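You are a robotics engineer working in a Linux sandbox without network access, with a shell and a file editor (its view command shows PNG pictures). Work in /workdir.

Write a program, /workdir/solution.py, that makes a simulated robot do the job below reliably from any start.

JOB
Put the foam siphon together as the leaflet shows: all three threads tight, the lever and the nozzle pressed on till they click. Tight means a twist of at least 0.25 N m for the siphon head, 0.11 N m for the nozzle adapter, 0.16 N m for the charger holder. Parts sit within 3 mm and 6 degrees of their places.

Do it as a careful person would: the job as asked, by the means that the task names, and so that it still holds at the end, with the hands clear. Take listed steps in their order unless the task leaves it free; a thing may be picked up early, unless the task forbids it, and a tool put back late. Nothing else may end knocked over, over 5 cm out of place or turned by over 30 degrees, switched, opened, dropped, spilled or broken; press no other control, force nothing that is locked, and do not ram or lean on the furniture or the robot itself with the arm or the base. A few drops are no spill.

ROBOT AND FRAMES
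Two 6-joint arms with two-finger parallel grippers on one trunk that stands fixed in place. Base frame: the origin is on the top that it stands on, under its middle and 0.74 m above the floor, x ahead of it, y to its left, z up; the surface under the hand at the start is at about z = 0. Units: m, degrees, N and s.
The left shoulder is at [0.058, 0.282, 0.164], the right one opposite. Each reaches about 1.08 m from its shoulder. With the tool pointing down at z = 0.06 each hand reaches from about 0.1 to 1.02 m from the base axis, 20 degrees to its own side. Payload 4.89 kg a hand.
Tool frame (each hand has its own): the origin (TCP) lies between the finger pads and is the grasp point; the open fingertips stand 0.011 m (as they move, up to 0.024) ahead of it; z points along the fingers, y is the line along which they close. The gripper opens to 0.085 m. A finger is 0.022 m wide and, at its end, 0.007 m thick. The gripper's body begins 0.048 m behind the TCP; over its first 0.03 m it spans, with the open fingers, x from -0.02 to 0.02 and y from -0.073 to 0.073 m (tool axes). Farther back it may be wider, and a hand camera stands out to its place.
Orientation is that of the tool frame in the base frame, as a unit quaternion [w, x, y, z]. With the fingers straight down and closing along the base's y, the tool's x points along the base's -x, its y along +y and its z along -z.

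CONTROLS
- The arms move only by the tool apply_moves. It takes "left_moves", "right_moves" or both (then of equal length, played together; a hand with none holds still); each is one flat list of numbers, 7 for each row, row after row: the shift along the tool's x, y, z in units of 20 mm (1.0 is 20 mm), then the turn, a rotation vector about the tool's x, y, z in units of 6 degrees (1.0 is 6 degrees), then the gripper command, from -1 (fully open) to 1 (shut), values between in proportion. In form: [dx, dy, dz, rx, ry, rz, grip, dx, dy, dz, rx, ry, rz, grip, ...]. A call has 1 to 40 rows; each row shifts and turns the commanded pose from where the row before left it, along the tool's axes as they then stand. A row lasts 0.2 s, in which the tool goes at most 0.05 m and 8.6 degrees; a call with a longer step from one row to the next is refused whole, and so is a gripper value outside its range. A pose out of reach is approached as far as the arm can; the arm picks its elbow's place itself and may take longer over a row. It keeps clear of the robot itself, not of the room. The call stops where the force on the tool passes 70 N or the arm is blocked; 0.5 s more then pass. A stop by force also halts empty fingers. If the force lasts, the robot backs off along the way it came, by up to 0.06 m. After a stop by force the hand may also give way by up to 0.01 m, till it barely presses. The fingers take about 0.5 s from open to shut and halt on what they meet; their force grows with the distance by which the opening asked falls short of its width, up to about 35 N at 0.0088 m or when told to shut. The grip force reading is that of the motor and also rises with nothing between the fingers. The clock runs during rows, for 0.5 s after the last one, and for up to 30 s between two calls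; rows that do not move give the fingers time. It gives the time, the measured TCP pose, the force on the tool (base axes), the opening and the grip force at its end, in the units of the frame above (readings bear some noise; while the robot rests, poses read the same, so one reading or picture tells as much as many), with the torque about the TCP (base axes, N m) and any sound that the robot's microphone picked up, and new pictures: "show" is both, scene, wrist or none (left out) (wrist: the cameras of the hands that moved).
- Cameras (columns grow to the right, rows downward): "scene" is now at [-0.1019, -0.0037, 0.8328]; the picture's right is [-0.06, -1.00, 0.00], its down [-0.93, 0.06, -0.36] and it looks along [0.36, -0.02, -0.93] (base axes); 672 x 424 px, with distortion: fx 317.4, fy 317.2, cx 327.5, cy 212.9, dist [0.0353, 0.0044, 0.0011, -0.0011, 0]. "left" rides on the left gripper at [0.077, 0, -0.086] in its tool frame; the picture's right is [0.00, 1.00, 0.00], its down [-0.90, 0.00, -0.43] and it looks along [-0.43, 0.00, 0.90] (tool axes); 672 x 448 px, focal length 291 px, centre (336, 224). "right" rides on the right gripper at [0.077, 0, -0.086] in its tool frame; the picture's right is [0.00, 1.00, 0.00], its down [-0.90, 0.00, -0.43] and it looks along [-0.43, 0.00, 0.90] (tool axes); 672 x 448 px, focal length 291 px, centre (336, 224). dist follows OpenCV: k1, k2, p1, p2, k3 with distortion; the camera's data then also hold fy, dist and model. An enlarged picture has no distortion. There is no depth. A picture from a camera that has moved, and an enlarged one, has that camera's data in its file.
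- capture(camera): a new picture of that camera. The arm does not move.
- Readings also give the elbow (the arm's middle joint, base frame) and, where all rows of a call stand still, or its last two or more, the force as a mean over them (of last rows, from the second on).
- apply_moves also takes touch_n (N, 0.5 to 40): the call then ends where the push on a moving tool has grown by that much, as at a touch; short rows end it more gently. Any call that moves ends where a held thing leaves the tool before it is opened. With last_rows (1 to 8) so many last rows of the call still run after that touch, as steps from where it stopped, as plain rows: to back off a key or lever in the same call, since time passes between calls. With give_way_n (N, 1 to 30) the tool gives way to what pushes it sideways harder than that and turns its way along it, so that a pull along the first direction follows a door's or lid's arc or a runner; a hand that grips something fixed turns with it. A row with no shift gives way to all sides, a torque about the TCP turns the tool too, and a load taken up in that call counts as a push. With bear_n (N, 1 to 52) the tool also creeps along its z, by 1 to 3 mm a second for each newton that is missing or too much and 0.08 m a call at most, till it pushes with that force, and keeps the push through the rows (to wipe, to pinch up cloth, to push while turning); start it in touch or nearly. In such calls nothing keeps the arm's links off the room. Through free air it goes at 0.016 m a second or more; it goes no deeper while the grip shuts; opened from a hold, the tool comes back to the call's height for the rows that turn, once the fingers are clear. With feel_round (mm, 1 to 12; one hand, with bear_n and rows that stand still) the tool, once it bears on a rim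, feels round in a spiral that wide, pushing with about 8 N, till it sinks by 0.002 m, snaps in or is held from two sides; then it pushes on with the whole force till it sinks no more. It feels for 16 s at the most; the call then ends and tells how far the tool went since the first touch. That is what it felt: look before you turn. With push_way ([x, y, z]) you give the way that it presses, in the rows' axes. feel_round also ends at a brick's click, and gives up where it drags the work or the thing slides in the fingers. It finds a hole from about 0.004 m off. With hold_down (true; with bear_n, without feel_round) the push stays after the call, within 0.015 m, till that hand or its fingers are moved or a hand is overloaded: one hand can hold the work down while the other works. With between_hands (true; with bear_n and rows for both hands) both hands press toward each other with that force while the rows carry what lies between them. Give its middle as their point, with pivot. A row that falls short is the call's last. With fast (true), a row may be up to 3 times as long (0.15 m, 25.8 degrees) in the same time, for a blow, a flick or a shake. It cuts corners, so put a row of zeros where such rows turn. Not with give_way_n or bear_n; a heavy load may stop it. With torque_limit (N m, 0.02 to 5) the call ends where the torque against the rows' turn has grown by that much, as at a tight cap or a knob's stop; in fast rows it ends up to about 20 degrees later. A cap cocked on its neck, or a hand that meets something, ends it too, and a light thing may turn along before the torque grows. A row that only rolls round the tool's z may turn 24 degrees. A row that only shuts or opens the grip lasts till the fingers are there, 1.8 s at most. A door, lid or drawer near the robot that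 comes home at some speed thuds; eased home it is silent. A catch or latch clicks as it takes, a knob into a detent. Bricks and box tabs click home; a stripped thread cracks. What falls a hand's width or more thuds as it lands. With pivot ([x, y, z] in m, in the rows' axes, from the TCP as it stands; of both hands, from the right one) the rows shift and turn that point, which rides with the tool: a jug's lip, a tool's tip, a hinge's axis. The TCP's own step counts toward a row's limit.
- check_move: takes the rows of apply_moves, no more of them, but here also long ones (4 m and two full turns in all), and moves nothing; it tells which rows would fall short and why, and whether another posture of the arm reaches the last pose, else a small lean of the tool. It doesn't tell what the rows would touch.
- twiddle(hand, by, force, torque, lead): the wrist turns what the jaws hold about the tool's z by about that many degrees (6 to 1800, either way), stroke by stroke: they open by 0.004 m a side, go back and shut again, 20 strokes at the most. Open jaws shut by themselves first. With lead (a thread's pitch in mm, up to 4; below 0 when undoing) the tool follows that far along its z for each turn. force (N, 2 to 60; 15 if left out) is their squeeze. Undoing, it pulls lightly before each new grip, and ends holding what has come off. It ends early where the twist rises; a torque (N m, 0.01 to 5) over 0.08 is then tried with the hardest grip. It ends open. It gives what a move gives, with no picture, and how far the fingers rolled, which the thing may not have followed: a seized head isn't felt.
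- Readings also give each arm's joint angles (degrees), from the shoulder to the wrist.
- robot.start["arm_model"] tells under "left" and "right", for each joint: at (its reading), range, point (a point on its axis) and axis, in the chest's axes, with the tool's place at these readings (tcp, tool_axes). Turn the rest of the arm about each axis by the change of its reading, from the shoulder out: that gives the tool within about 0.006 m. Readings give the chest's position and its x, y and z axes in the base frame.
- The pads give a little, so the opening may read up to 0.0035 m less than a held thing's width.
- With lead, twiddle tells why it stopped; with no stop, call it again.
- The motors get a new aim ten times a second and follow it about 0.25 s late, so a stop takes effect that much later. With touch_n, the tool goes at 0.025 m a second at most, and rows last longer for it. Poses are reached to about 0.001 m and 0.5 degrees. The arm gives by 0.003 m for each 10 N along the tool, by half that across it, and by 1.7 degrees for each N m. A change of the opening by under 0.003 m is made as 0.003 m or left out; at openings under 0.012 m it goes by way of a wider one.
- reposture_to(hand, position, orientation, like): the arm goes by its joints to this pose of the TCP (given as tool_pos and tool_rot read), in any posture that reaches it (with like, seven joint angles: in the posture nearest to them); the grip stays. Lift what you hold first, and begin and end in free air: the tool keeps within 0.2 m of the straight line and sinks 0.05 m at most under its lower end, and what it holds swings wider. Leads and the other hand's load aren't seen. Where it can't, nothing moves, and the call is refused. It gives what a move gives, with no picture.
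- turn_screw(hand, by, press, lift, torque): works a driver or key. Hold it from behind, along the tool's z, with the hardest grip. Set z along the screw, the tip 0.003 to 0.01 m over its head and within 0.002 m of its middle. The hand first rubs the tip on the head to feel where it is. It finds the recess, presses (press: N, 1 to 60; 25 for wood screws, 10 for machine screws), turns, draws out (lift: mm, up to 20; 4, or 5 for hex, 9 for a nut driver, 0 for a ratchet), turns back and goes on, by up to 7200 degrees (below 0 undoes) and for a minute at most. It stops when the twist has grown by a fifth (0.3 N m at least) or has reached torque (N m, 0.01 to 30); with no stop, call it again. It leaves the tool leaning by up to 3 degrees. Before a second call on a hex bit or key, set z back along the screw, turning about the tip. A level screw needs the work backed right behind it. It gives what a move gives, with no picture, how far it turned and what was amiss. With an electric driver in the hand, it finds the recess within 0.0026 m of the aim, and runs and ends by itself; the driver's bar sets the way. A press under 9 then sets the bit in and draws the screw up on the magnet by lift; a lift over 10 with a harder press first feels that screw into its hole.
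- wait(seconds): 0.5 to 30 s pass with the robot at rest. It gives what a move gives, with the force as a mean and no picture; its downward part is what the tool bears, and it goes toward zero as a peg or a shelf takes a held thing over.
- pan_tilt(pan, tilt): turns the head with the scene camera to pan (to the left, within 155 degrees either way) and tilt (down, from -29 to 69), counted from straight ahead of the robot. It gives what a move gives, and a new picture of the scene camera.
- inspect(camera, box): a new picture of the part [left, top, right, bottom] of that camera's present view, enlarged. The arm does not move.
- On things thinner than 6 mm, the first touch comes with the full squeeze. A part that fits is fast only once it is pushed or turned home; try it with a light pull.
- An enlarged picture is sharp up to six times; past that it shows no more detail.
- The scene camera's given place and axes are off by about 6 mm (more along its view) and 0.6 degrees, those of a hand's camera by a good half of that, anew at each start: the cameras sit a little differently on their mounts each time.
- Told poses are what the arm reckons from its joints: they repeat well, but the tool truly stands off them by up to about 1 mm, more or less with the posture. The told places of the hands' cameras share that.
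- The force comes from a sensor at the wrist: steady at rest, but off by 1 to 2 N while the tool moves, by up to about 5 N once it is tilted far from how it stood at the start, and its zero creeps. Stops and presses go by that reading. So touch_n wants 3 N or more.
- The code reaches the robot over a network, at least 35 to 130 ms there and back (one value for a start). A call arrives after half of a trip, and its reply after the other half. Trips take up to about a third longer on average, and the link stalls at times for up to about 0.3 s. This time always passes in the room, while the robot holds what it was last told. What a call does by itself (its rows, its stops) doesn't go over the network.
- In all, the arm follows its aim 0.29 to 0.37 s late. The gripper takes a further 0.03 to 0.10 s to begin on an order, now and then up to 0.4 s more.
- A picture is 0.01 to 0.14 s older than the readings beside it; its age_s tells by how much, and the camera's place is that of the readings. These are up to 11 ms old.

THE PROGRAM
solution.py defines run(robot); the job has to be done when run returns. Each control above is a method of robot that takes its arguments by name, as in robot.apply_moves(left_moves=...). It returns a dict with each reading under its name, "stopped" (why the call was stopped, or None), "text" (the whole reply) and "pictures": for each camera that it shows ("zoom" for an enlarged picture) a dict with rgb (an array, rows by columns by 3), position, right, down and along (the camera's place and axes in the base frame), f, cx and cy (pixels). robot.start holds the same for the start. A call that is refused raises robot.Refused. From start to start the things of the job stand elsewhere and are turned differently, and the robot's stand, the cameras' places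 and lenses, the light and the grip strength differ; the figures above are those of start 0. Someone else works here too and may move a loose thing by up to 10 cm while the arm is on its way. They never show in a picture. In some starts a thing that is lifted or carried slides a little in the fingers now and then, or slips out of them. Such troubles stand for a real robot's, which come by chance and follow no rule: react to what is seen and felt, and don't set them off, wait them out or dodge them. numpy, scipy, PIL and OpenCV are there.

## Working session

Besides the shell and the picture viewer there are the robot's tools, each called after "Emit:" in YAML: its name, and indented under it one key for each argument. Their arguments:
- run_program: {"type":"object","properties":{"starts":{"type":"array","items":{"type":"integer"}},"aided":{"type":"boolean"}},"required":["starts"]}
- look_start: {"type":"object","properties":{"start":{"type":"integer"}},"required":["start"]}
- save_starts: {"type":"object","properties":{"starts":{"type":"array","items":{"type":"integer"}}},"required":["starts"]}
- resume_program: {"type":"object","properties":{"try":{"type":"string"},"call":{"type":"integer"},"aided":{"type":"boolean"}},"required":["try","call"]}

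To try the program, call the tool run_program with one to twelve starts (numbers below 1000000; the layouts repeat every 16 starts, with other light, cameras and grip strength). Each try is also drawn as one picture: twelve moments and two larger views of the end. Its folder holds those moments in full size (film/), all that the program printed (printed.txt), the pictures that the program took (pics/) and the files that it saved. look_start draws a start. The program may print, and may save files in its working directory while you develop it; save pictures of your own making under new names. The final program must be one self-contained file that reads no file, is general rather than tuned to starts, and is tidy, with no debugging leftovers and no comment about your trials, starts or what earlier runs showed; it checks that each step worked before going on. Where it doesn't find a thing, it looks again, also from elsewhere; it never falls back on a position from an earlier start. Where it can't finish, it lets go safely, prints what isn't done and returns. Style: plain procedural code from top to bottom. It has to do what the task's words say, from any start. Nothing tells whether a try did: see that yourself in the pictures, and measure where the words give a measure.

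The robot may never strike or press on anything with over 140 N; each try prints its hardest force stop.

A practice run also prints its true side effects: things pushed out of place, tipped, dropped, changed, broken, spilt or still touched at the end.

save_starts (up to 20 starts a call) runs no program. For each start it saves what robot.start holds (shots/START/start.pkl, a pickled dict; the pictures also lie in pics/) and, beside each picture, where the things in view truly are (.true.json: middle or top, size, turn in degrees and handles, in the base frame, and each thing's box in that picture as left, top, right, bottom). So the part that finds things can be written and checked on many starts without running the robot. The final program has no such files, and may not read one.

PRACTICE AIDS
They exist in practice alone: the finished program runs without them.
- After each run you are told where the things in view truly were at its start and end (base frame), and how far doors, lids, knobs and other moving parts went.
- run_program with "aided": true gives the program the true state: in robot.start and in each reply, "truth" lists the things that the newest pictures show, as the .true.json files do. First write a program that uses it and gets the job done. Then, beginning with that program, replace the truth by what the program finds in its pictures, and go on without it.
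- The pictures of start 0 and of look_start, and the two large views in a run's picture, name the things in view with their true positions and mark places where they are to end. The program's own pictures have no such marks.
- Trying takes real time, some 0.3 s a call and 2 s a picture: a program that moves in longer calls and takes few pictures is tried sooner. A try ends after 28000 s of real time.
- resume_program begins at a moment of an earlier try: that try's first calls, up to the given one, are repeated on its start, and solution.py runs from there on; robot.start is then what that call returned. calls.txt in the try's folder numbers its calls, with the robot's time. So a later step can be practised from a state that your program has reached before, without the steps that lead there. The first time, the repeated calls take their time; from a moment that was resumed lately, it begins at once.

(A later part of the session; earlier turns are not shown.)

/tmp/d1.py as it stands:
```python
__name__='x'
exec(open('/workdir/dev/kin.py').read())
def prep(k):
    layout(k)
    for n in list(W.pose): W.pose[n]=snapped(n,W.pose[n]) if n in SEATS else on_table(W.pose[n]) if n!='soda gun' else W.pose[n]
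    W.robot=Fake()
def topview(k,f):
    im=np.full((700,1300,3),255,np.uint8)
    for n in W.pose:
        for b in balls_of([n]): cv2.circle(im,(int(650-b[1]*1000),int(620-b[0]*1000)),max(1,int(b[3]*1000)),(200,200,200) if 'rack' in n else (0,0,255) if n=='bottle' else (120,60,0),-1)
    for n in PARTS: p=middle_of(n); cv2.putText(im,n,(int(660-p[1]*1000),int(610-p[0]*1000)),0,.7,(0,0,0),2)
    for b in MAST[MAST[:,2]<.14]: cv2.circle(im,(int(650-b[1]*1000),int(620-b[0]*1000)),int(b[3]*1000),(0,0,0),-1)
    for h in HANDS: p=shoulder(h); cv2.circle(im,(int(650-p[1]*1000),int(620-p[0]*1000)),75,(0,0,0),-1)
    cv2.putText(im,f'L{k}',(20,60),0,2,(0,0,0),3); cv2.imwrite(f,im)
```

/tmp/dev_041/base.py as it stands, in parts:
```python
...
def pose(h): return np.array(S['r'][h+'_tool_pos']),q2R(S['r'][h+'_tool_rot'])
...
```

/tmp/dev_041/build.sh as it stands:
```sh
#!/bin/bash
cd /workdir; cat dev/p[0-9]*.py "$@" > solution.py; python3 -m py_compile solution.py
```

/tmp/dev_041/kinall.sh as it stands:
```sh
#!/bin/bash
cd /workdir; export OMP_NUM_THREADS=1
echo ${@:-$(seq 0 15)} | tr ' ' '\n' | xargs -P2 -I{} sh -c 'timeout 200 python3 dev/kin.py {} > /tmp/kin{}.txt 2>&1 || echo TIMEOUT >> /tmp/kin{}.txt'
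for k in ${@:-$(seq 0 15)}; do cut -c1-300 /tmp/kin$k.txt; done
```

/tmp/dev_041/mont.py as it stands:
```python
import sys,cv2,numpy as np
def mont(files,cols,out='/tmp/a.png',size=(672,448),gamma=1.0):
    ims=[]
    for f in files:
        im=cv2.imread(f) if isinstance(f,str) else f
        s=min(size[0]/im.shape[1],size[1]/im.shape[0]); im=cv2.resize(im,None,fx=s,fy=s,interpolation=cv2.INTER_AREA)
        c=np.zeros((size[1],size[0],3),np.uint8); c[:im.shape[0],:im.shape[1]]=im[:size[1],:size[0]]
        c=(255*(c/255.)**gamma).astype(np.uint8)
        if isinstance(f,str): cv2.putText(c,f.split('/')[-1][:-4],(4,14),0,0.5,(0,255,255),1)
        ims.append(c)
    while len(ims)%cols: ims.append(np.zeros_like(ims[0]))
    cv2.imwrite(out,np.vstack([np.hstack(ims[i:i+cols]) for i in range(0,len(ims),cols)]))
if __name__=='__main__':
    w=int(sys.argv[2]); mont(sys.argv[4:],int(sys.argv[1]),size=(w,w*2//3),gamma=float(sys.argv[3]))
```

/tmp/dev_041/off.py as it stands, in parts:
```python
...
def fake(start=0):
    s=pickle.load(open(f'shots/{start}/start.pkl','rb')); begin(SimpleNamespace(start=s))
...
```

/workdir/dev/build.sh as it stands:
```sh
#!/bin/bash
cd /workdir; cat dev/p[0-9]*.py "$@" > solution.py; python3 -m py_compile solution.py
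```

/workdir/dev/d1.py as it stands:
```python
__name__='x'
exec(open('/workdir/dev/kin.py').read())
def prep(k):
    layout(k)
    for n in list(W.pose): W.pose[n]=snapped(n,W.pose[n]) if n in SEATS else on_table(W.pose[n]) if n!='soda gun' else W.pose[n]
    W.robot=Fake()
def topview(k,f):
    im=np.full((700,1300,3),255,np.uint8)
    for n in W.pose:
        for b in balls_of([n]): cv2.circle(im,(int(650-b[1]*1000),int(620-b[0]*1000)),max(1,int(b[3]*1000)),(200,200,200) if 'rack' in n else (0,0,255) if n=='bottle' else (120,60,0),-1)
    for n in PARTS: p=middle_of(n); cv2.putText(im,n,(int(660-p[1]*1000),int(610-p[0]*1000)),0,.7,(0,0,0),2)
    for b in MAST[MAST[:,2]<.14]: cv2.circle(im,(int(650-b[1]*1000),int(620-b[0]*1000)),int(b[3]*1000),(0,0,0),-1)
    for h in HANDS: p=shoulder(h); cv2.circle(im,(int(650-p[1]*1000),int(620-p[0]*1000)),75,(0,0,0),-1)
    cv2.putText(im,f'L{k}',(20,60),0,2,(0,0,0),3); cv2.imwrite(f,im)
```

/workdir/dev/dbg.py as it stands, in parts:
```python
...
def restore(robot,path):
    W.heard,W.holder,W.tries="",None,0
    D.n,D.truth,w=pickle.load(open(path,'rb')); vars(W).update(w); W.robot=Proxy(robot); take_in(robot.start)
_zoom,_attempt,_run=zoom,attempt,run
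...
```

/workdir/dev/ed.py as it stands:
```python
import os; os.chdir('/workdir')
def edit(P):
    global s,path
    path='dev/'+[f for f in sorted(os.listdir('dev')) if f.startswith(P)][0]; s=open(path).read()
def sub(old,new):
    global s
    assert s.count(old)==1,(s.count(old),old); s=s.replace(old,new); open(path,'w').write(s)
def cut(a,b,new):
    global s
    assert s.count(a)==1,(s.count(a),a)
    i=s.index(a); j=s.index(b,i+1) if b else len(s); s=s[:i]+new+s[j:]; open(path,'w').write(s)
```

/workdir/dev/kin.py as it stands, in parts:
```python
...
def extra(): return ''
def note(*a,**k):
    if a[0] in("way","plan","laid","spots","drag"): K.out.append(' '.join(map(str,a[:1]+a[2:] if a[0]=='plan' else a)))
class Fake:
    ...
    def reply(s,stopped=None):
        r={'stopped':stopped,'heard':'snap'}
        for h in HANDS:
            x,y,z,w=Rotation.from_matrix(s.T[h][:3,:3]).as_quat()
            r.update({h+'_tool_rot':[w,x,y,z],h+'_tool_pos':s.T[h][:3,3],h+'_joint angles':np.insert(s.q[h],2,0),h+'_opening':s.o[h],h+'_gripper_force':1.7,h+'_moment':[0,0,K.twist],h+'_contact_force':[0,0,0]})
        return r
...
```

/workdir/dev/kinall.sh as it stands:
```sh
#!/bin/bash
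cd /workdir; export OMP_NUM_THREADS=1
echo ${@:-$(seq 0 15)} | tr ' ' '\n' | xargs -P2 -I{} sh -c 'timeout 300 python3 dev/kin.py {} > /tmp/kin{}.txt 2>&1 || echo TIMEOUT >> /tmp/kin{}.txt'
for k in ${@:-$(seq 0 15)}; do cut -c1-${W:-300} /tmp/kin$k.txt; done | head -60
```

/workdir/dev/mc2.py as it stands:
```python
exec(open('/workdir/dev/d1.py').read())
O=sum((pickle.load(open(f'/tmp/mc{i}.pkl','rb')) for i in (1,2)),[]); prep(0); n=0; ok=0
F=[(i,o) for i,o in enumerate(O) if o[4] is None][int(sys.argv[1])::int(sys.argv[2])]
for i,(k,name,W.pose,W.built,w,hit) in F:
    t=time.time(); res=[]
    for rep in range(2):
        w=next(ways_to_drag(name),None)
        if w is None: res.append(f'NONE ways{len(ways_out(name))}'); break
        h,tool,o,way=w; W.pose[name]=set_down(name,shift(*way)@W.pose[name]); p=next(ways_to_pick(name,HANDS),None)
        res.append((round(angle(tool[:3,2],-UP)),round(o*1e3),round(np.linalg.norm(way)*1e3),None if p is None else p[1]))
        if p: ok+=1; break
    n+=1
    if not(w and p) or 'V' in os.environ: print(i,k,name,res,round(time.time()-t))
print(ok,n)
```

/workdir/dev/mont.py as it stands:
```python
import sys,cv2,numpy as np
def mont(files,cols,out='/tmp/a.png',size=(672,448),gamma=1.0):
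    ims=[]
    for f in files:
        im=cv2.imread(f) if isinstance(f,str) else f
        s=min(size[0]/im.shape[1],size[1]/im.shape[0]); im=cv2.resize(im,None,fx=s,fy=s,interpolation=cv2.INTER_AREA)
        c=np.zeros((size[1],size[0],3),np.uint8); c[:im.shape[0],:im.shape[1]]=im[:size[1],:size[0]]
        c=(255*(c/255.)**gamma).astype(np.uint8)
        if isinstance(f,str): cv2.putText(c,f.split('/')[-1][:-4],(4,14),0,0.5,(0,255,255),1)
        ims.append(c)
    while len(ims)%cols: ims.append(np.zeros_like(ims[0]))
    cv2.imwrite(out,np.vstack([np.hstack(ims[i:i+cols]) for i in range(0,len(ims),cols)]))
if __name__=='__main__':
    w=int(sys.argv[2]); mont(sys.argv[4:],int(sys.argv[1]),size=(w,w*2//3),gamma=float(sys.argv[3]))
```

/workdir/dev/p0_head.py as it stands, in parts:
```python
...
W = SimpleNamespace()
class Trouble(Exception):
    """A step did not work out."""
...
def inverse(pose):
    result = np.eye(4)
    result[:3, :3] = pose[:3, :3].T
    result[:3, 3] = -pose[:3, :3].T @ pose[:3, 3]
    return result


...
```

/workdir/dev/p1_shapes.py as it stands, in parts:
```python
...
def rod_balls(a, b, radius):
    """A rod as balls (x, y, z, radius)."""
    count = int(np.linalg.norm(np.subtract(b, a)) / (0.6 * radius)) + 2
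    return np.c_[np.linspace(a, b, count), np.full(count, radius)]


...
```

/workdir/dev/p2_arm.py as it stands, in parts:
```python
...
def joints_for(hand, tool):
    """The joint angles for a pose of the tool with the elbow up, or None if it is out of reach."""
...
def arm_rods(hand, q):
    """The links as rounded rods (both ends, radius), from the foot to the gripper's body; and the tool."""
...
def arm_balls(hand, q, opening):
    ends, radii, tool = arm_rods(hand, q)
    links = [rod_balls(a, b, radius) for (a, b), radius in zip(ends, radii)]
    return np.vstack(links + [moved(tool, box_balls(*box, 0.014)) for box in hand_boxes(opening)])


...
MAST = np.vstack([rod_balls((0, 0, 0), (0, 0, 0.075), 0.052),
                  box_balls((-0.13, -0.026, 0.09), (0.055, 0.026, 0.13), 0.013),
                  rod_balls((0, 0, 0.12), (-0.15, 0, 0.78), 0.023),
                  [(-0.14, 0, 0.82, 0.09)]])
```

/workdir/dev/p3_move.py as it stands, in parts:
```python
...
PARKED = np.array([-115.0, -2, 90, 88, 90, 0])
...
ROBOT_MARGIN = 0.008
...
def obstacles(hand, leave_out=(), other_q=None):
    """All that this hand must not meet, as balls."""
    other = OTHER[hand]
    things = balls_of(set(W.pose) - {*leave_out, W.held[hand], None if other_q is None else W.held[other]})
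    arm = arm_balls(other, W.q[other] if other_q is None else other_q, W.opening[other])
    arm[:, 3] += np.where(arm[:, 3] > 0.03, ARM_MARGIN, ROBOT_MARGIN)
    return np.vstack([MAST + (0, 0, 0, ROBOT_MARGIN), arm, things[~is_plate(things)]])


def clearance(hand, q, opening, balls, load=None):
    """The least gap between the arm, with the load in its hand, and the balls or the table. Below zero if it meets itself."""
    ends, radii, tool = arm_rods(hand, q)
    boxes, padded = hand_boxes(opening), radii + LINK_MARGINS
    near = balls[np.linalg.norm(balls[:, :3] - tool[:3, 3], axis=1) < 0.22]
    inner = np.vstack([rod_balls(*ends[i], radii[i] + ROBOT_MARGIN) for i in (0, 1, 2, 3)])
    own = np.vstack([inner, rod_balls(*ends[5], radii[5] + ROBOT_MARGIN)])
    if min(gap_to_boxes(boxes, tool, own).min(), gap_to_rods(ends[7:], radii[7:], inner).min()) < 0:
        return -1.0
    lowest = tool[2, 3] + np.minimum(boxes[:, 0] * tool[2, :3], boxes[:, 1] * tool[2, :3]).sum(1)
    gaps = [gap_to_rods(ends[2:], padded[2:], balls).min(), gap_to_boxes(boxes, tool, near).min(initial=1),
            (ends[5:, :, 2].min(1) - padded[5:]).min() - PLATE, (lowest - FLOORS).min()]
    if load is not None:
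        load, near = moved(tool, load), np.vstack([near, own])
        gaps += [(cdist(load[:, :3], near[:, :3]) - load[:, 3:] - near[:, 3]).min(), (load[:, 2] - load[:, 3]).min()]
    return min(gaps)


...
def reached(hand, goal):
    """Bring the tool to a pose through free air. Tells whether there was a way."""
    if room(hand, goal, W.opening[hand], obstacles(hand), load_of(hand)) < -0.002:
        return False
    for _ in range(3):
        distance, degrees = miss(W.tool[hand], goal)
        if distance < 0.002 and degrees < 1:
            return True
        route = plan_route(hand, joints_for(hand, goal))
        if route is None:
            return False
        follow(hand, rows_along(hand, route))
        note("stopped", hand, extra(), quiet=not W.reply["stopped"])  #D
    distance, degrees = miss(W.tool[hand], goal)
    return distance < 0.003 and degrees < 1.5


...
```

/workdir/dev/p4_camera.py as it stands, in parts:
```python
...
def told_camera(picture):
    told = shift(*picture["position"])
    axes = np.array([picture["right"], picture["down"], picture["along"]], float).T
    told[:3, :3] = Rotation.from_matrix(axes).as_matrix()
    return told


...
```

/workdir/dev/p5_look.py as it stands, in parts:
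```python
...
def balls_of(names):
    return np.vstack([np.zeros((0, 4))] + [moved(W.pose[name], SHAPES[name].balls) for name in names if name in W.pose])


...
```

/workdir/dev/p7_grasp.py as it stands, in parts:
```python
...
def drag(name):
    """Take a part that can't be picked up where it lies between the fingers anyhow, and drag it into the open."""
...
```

View /workdir/runs/047_start9/film.png

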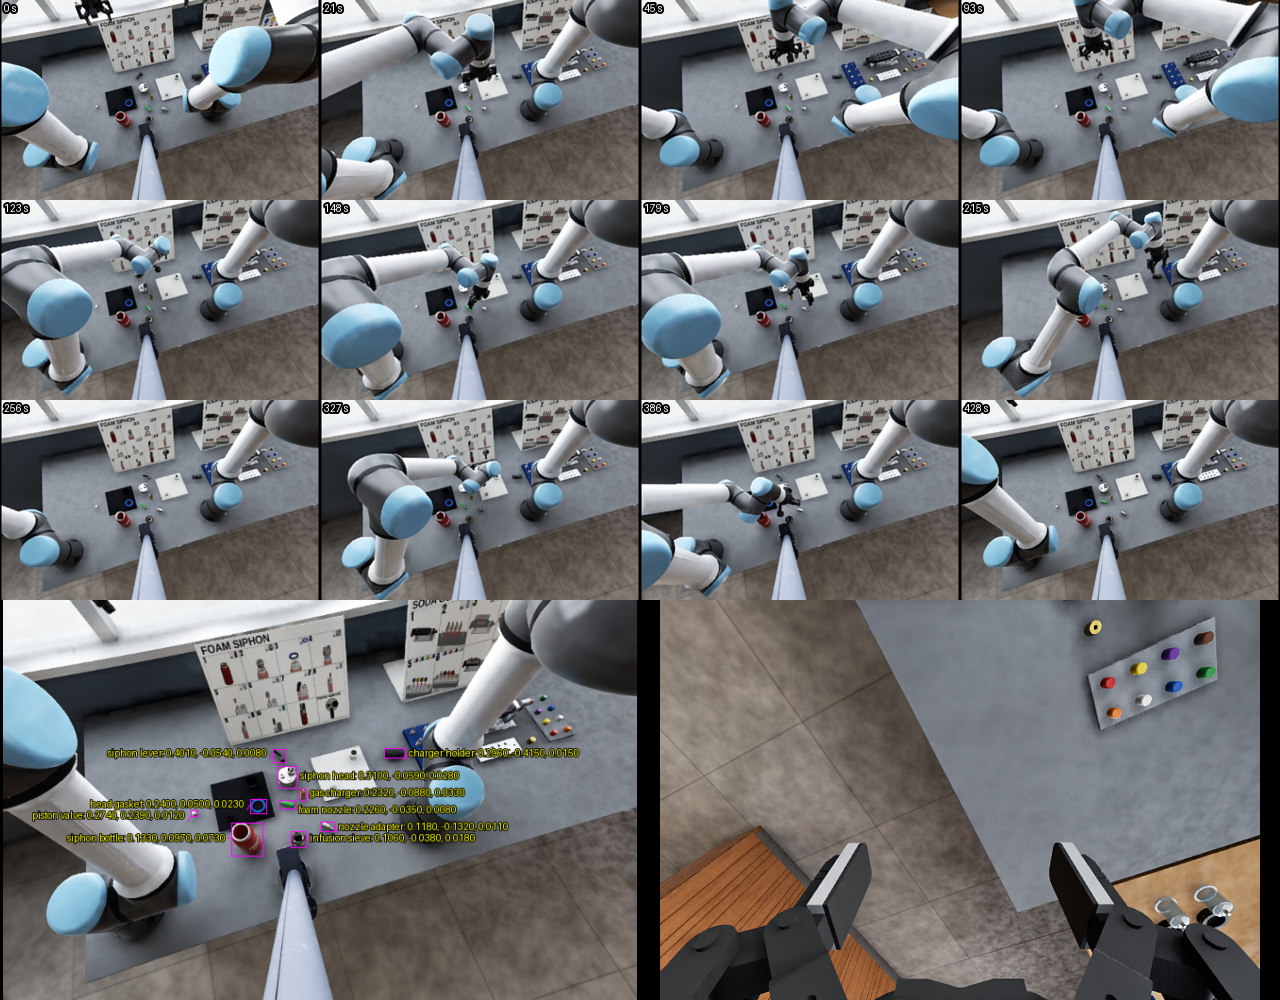

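```bash
cd /workdir; export OMP_NUM_THREADS=1; cat > /tmp/d11.py <<'E'
exec(open('/workdir/dev/d1.py').read())
import json
fake(9); n,t,w=pickle.load(open('runs/046_start9/state_bottle.pkl','rb')); vars(W).update(w); W.q['right']=PARKED; W.opening['right']=.085
for f in sorted(glob.glob('runs/047_start9/pics/*_zoom.json')):
    j=json.load(open(f)); j=j.get('camera',j); T=told_camera(j)@inverse(W.told_mount['left'])
    if T[1,3]<-.25:
        q=joints_for('left',T); print(f[-13:],T[:3,3],'z',T[:3,2],'x',T[:3,0],q)
        if q is not None:
            e,r,_=arm_rods('left',q); print('   wrist',e[6:,0].round(3).tolist(), 'other',round(clearance('left',q,.04,arm_balls('right',PARKED,.085)),3),{n:round(clearance('left',q,.04,balls_of([n])),3) for n in('leaflet','soda gun')},'mast',round(clearance('left',q,.04,MAST),3))
print(W.pose['soda gun'][:3,3],W.pose['leaflet'][:3,3])
E
python3 /tmp/d11.py; python3 dev/mont.py 2 640 1 runs/047_start9/pics/134_zoom.png runs/047_start9/pics/211_zoom.png
```

```text
109_zoom.json [ 0.3334 -0.3934  0.0812] z [-0.1409 -0.3964 -0.9072] x [-0.9405  0.3399 -0.0025] [ 56.9195  48.7836  66.9753 131.4723  70.4637  39.7378]
   wrist [[0.438, -0.137, 0.274], [0.307, -0.205, 0.27], [0.37, -0.29, 0.319]] other 0.052 {'leaflet': np.float64(0.055), 'soda gun': np.float64(0.055)} mast 0.055
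112_zoom.json [ 0.3078 -0.4119  0.0941] z [-0.4695 -0.1717 -0.8661] x [ 0.8132  0.2979 -0.4999] [  56.5579   60.8715   37.0394   90.3174   60.8952 -105.2985]
   wrist [[0.489, -0.207, 0.317], [0.359, -0.275, 0.319], [0.431, -0.367, 0.321]] other 0.051 {'leaflet': np.float64(0.026), 'soda gun': np.float64(0.047)} mast 0.075
120_zoom.json [-0.0185 -0.909   0.3603] z [-0.006  -0.0032 -1.    ] x [ 0.4231  0.9061 -0.0055] None
200_zoom.json [ 0.3234 -0.3815  0.0818] z [-0.0035 -0.4232 -0.906 ] x [-1.     0.006  0.001] [ 58.9635  45.5869  74.636  141.9375  77.2223  61.0951]
   wrist [[0.402, -0.124, 0.264], [0.269, -0.187, 0.259], [0.324, -0.271, 0.319]] other 0.056 {'leaflet': np.float64(0.056), 'soda gun': np.float64(0.056)} mast 0.056
203_zoom.json [ 0.2975 -0.3804  0.0865] z [-0.3451 -0.517  -0.7834] x [ 0.8868  0.0938 -0.4526] [  54.254    46.2976   75.8109  137.6583   54.4014 -107.7224]
   wrist [[0.444, -0.091, 0.249], [0.316, -0.165, 0.245], [0.388, -0.245, 0.292]] other 0.058 {'leaflet': np.float64(0.045), 'soda gun': np.float64(0.058)} mast 0.058
[ 0.2789 -0.5245 -0.0001] [ 0.5777 -0.1191  0.    ]
```

```bash
cd /workdir; cat > dev/t1.py <<'E'

def run1(robot):
    restore(robot,'/workdir/runs/046_start9/state_bottle.pkl')
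    print(robot.start['text'])
    W.robot.pan_tilt(pan=-25,tilt=40); W.robot.capture(camera='left')
    W.robot.pan_tilt(pan=0,tilt=10);W.robot.pan_tilt(pan=80,tilt=25);W.robot.pan_tilt(pan=-80,tilt=25);W.robot.pan_tilt(pan=150,tilt=30)
E
dev/build.sh dev/dbg.py dev/t1.py
```

```text
(no output)
```

Emit:
resume_program:
  try: "047_start9"
  call: 90
  aided: true

```text
start 9: the program ran to its end; ended at 234 s after 6 calls; force stops 1, the hardest at 132 N; side effects: none; picture: runs/048_start9/film.png
truly, at the start (base frame, m): siphon bottle middle [0.133, 0.097, 0.073], turned -48.0 degrees; infusion sieve middle [0.106, -0.038, 0.018], turned -101.0 degrees; head gasket middle [0.24, 0.05, 0.023], turned 90.0 degrees; piston valve middle [0.274, 0.239, 0.012], turned 147.0 degrees; gas charger middle [0.232, -0.088, 0.033], turned 40.0 degrees; siphon head middle [0.31, -0.059, 0.028], turned -78.0 degrees; nozzle adapter middle [0.142, -0.146, 0.011], turned 62.0 degrees; siphon lever middle [0.415, -0.055, 0.008], turned 38.0 degrees; charger holder middle [0.296, -0.415, 0.015], turned -13.0 degrees; foam nozzle middle [0.178, -0.051, 0.008], turned 24.0 degrees; siphon leaflet middle [0.578, -0.12, 0.133], turned -91.0 degrees; gun valve middle [0.348, -0.501, 0.029], turned 90.0 degrees; gun valve middle [0.348, -0.549, 0.029], turned 90.0 degrees; sieve rack middle [0.28, 0.095, 0.017], turned -90.0 degrees; valve rack middle [0.28, -0.525, 0.008], turned -90.0 degrees
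truly, at the end (base frame, m): infusion sieve middle [0.106, -0.038, 0.018], turned -101.0 degrees; head gasket middle [0.24, 0.05, 0.023], turned 90.0 degrees; gas charger middle [0.232, -0.088, 0.033], turned 40.0 degrees; siphon head middle [0.31, -0.059, 0.028], turned -78.0 degrees; nozzle adapter middle [0.143, -0.117, 0.011], turned -31.0 degrees; siphon lever middle [0.393, -0.103, 0.008], turned -13.0 degrees; charger holder middle [0.296, -0.415, 0.015], turned -13.0 degrees; foam nozzle middle [0.198, -0.029, 0.008], turned 114.0 degrees; siphon leaflet middle [0.578, -0.12, 0.133], turned -91.0 degrees
clock: 222.8
left_tool_pos: [0.7367, 0.0243, 0.3499]
left_tool_rot: [0.053, 0.834, 0.548, -0.037]
left_contact_force: [-0.6, 0.1, -2.1]
left_moment: [-0.01, 0.03, 0.03]
left_opening: 0.0779
left_gripper_force: 0.1
left_joint angles: [18.4, 41.2, 0.0, 33.7, 76.9, 82.9, -95.0]
left_elbow: [0.323, 0.3258, 0.4841]
right_tool_pos: [-0.0175, -0.9085, 0.3602]
right_tool_rot: [0.001, 0.843, 0.538, -0.004]
right_contact_force: [-0.4, 0.3, -0.3]
right_moment: [-0.07, -0.08, 0.01]
right_opening: 0.0853
right_gripper_force: 0.0
right_joint angles: [-114.9, -2.2, 0.0, 90.3, 88.5, 90.1, 0.1]
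right_elbow: [0.0739, -0.4079, 0.589]
left joints allow a turn about the tool's z of: [80.0, -270.0]
chest position: [0.0005, 0.0004, 0.1638]
chest axes: [[1.0, 0.0014, -0.0004], [-0.0014, 1.0, -0.0001], [0.0004, 0.0001, 1.0]]
head pan, tilt: [-16.3, 68.0]
stops so far: 1, the hardest at 132 N
stopped in row 20 (left hand): the force on the tool passed its limit at 132 N (the readings are from after the stop); the commanded pose is now the measured one
calls 45 real 95
```

```bash
cd /workdir; ls runs/048_start9/pics | tail -12; python3 dev/mont.py 3 600 1 $(ls runs/048_start9/pics/*.png | tail -6)
```

```text
116_scene.json
116_scene.png
117_left.json
117_left.png
118_scene.json
118_scene.png
119_scene.json
119_scene.png
120_scene.json
120_scene.png
121_scene.json
121_scene.png
```

View /tmp/a.png

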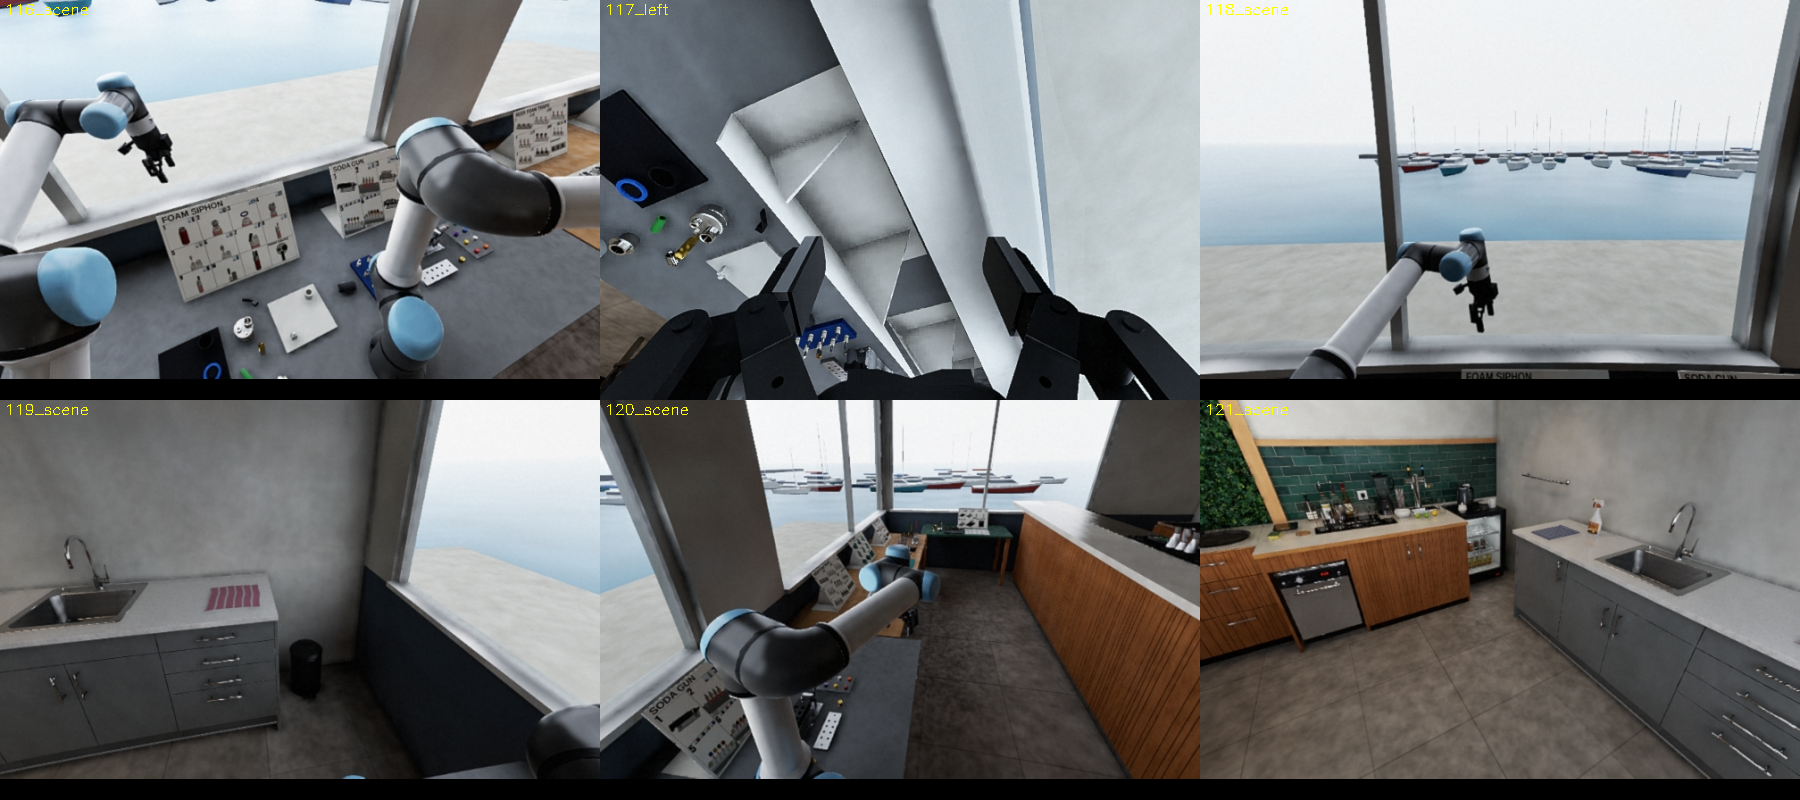

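```bash
cd /workdir; export OMP_NUM_THREADS=1; cat > /tmp/e.py <<'E'
exec(open('/workdir/dev/ed.py').read())
edit('p2')
sub('''                  [(-0.14, 0, 0.82, 0.09)]])
''','''                  [(-0.14, 0, 0.82, 0.09)]])
# The window wall behind the table (as one huge ball), and the bench on the right with all that is on it.
ROOM = np.vstack([(100.69, 0, 0.4, 100), rod_balls((0.36, -0.95, 0), (0.36, -1.6, 0), 0.3)])
''')
edit('p3')
sub("return np.vstack([MAST + (0, 0, 0, ROBOT_MARGIN), arm,","return np.vstack([ROOM, MAST + (0, 0, 0, ROBOT_MARGIN), arm,")
sub("near = balls[np.linalg.norm(balls[:, :3] - tool[:3, 3], axis=1) < 0.22]","near = balls[np.linalg.norm(balls[:, :3] - tool[:3, 3], axis=1) - balls[:, 3] < 0.2]")
sub('''        note("stopped", hand, extra(), quiet=not W.reply["stopped"])  #D
''','''        note("stopped", hand, W.tool[hand][:3, 3], W.q[hand], extra(), quiet=not W.reply["stopped"])  #D
        if "force" in (W.reply["stopped"] or ""):
            raise Trouble(f"the {hand} arm met something on its way")
''')
E
python3 /tmp/e.py; cat > /tmp/d12.py <<'E'
import json,glob,numpy as np,pickle
for k in range(16):
    p,*_=pickle.load(open(f'dev/cache/layout{k}.pkl','rb')); print(k,p['leaflet'][:2,3].round(3),end='; ')
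E
python3 /tmp/d12.py; python3 dev/mont.py 4 440 1 shots/{0,1,2,5,8,11,13,15}/pics/000_left.png;  W=250 dev/kinall.sh | grep -B1 '!!'
```

```text
0 [0.588 0.032]; 1 [0.589 0.214]; 2 [0.535 0.144]; 3 [0.562 0.093]; 4 [0.573 0.148]; 5 [0.577 0.063]; 6 [0.582 0.091]; 7 [ 0.56 -0.07]; 8 [ 0.596 -0.077]; 9 [ 0.578 -0.119]; 10 [0.56  0.102]; 11 [0.583 0.052]; 12 [0.581 0.013]; 13 [0.59  0.046]; 14 [0.585 0.01 ]; 15 [0.554 0.071];   adapter 6s sim171: way right -1 30 21; laid adapter [0.18 0.04 0.  ]; way right 1 0 21; plan left 140 True
  lever 4s sim159: way left 2 6 16; !!no room to work on the lever; laid lever [ 0.32 -0.22  0.  ]; way left 0 4 16; plan left 0 True
```

View /tmp/a.png

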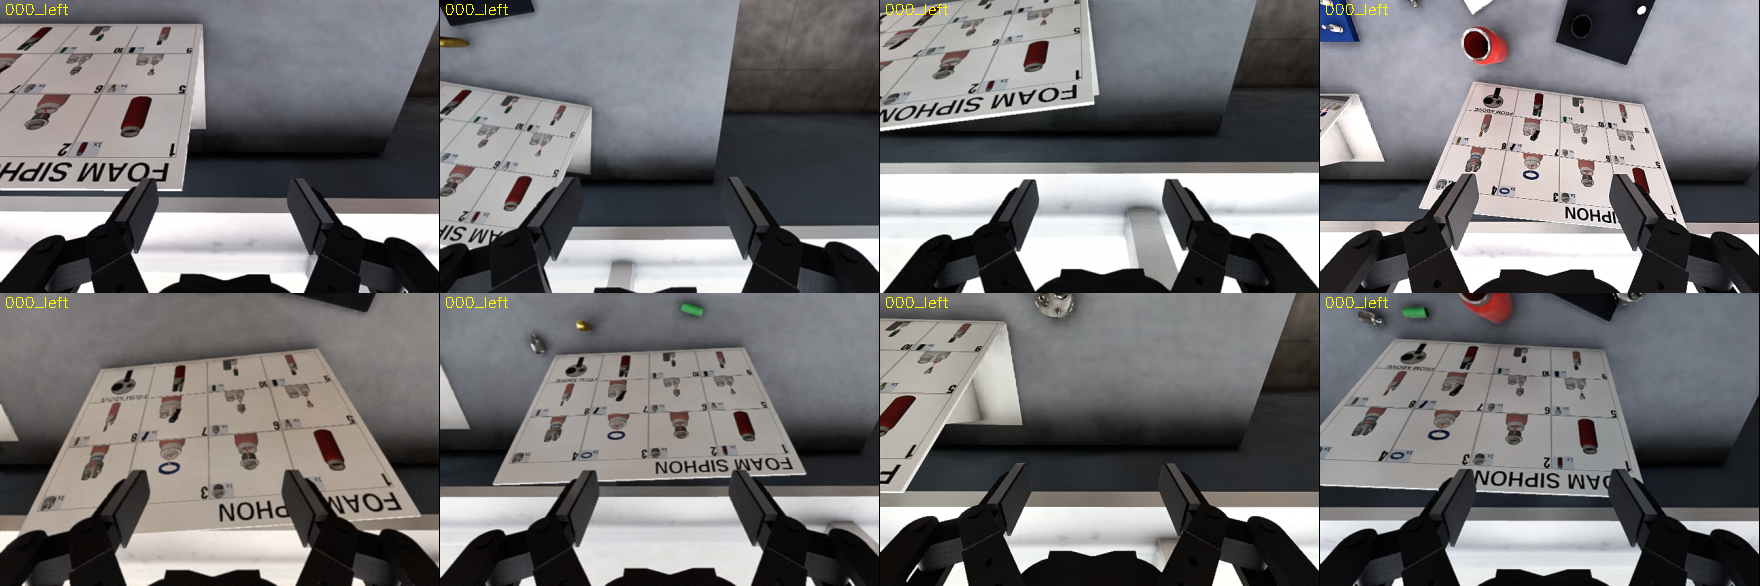

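```bash
cd /workdir; dev/build.sh dev/dbg.py
```

```text
(no output)
```

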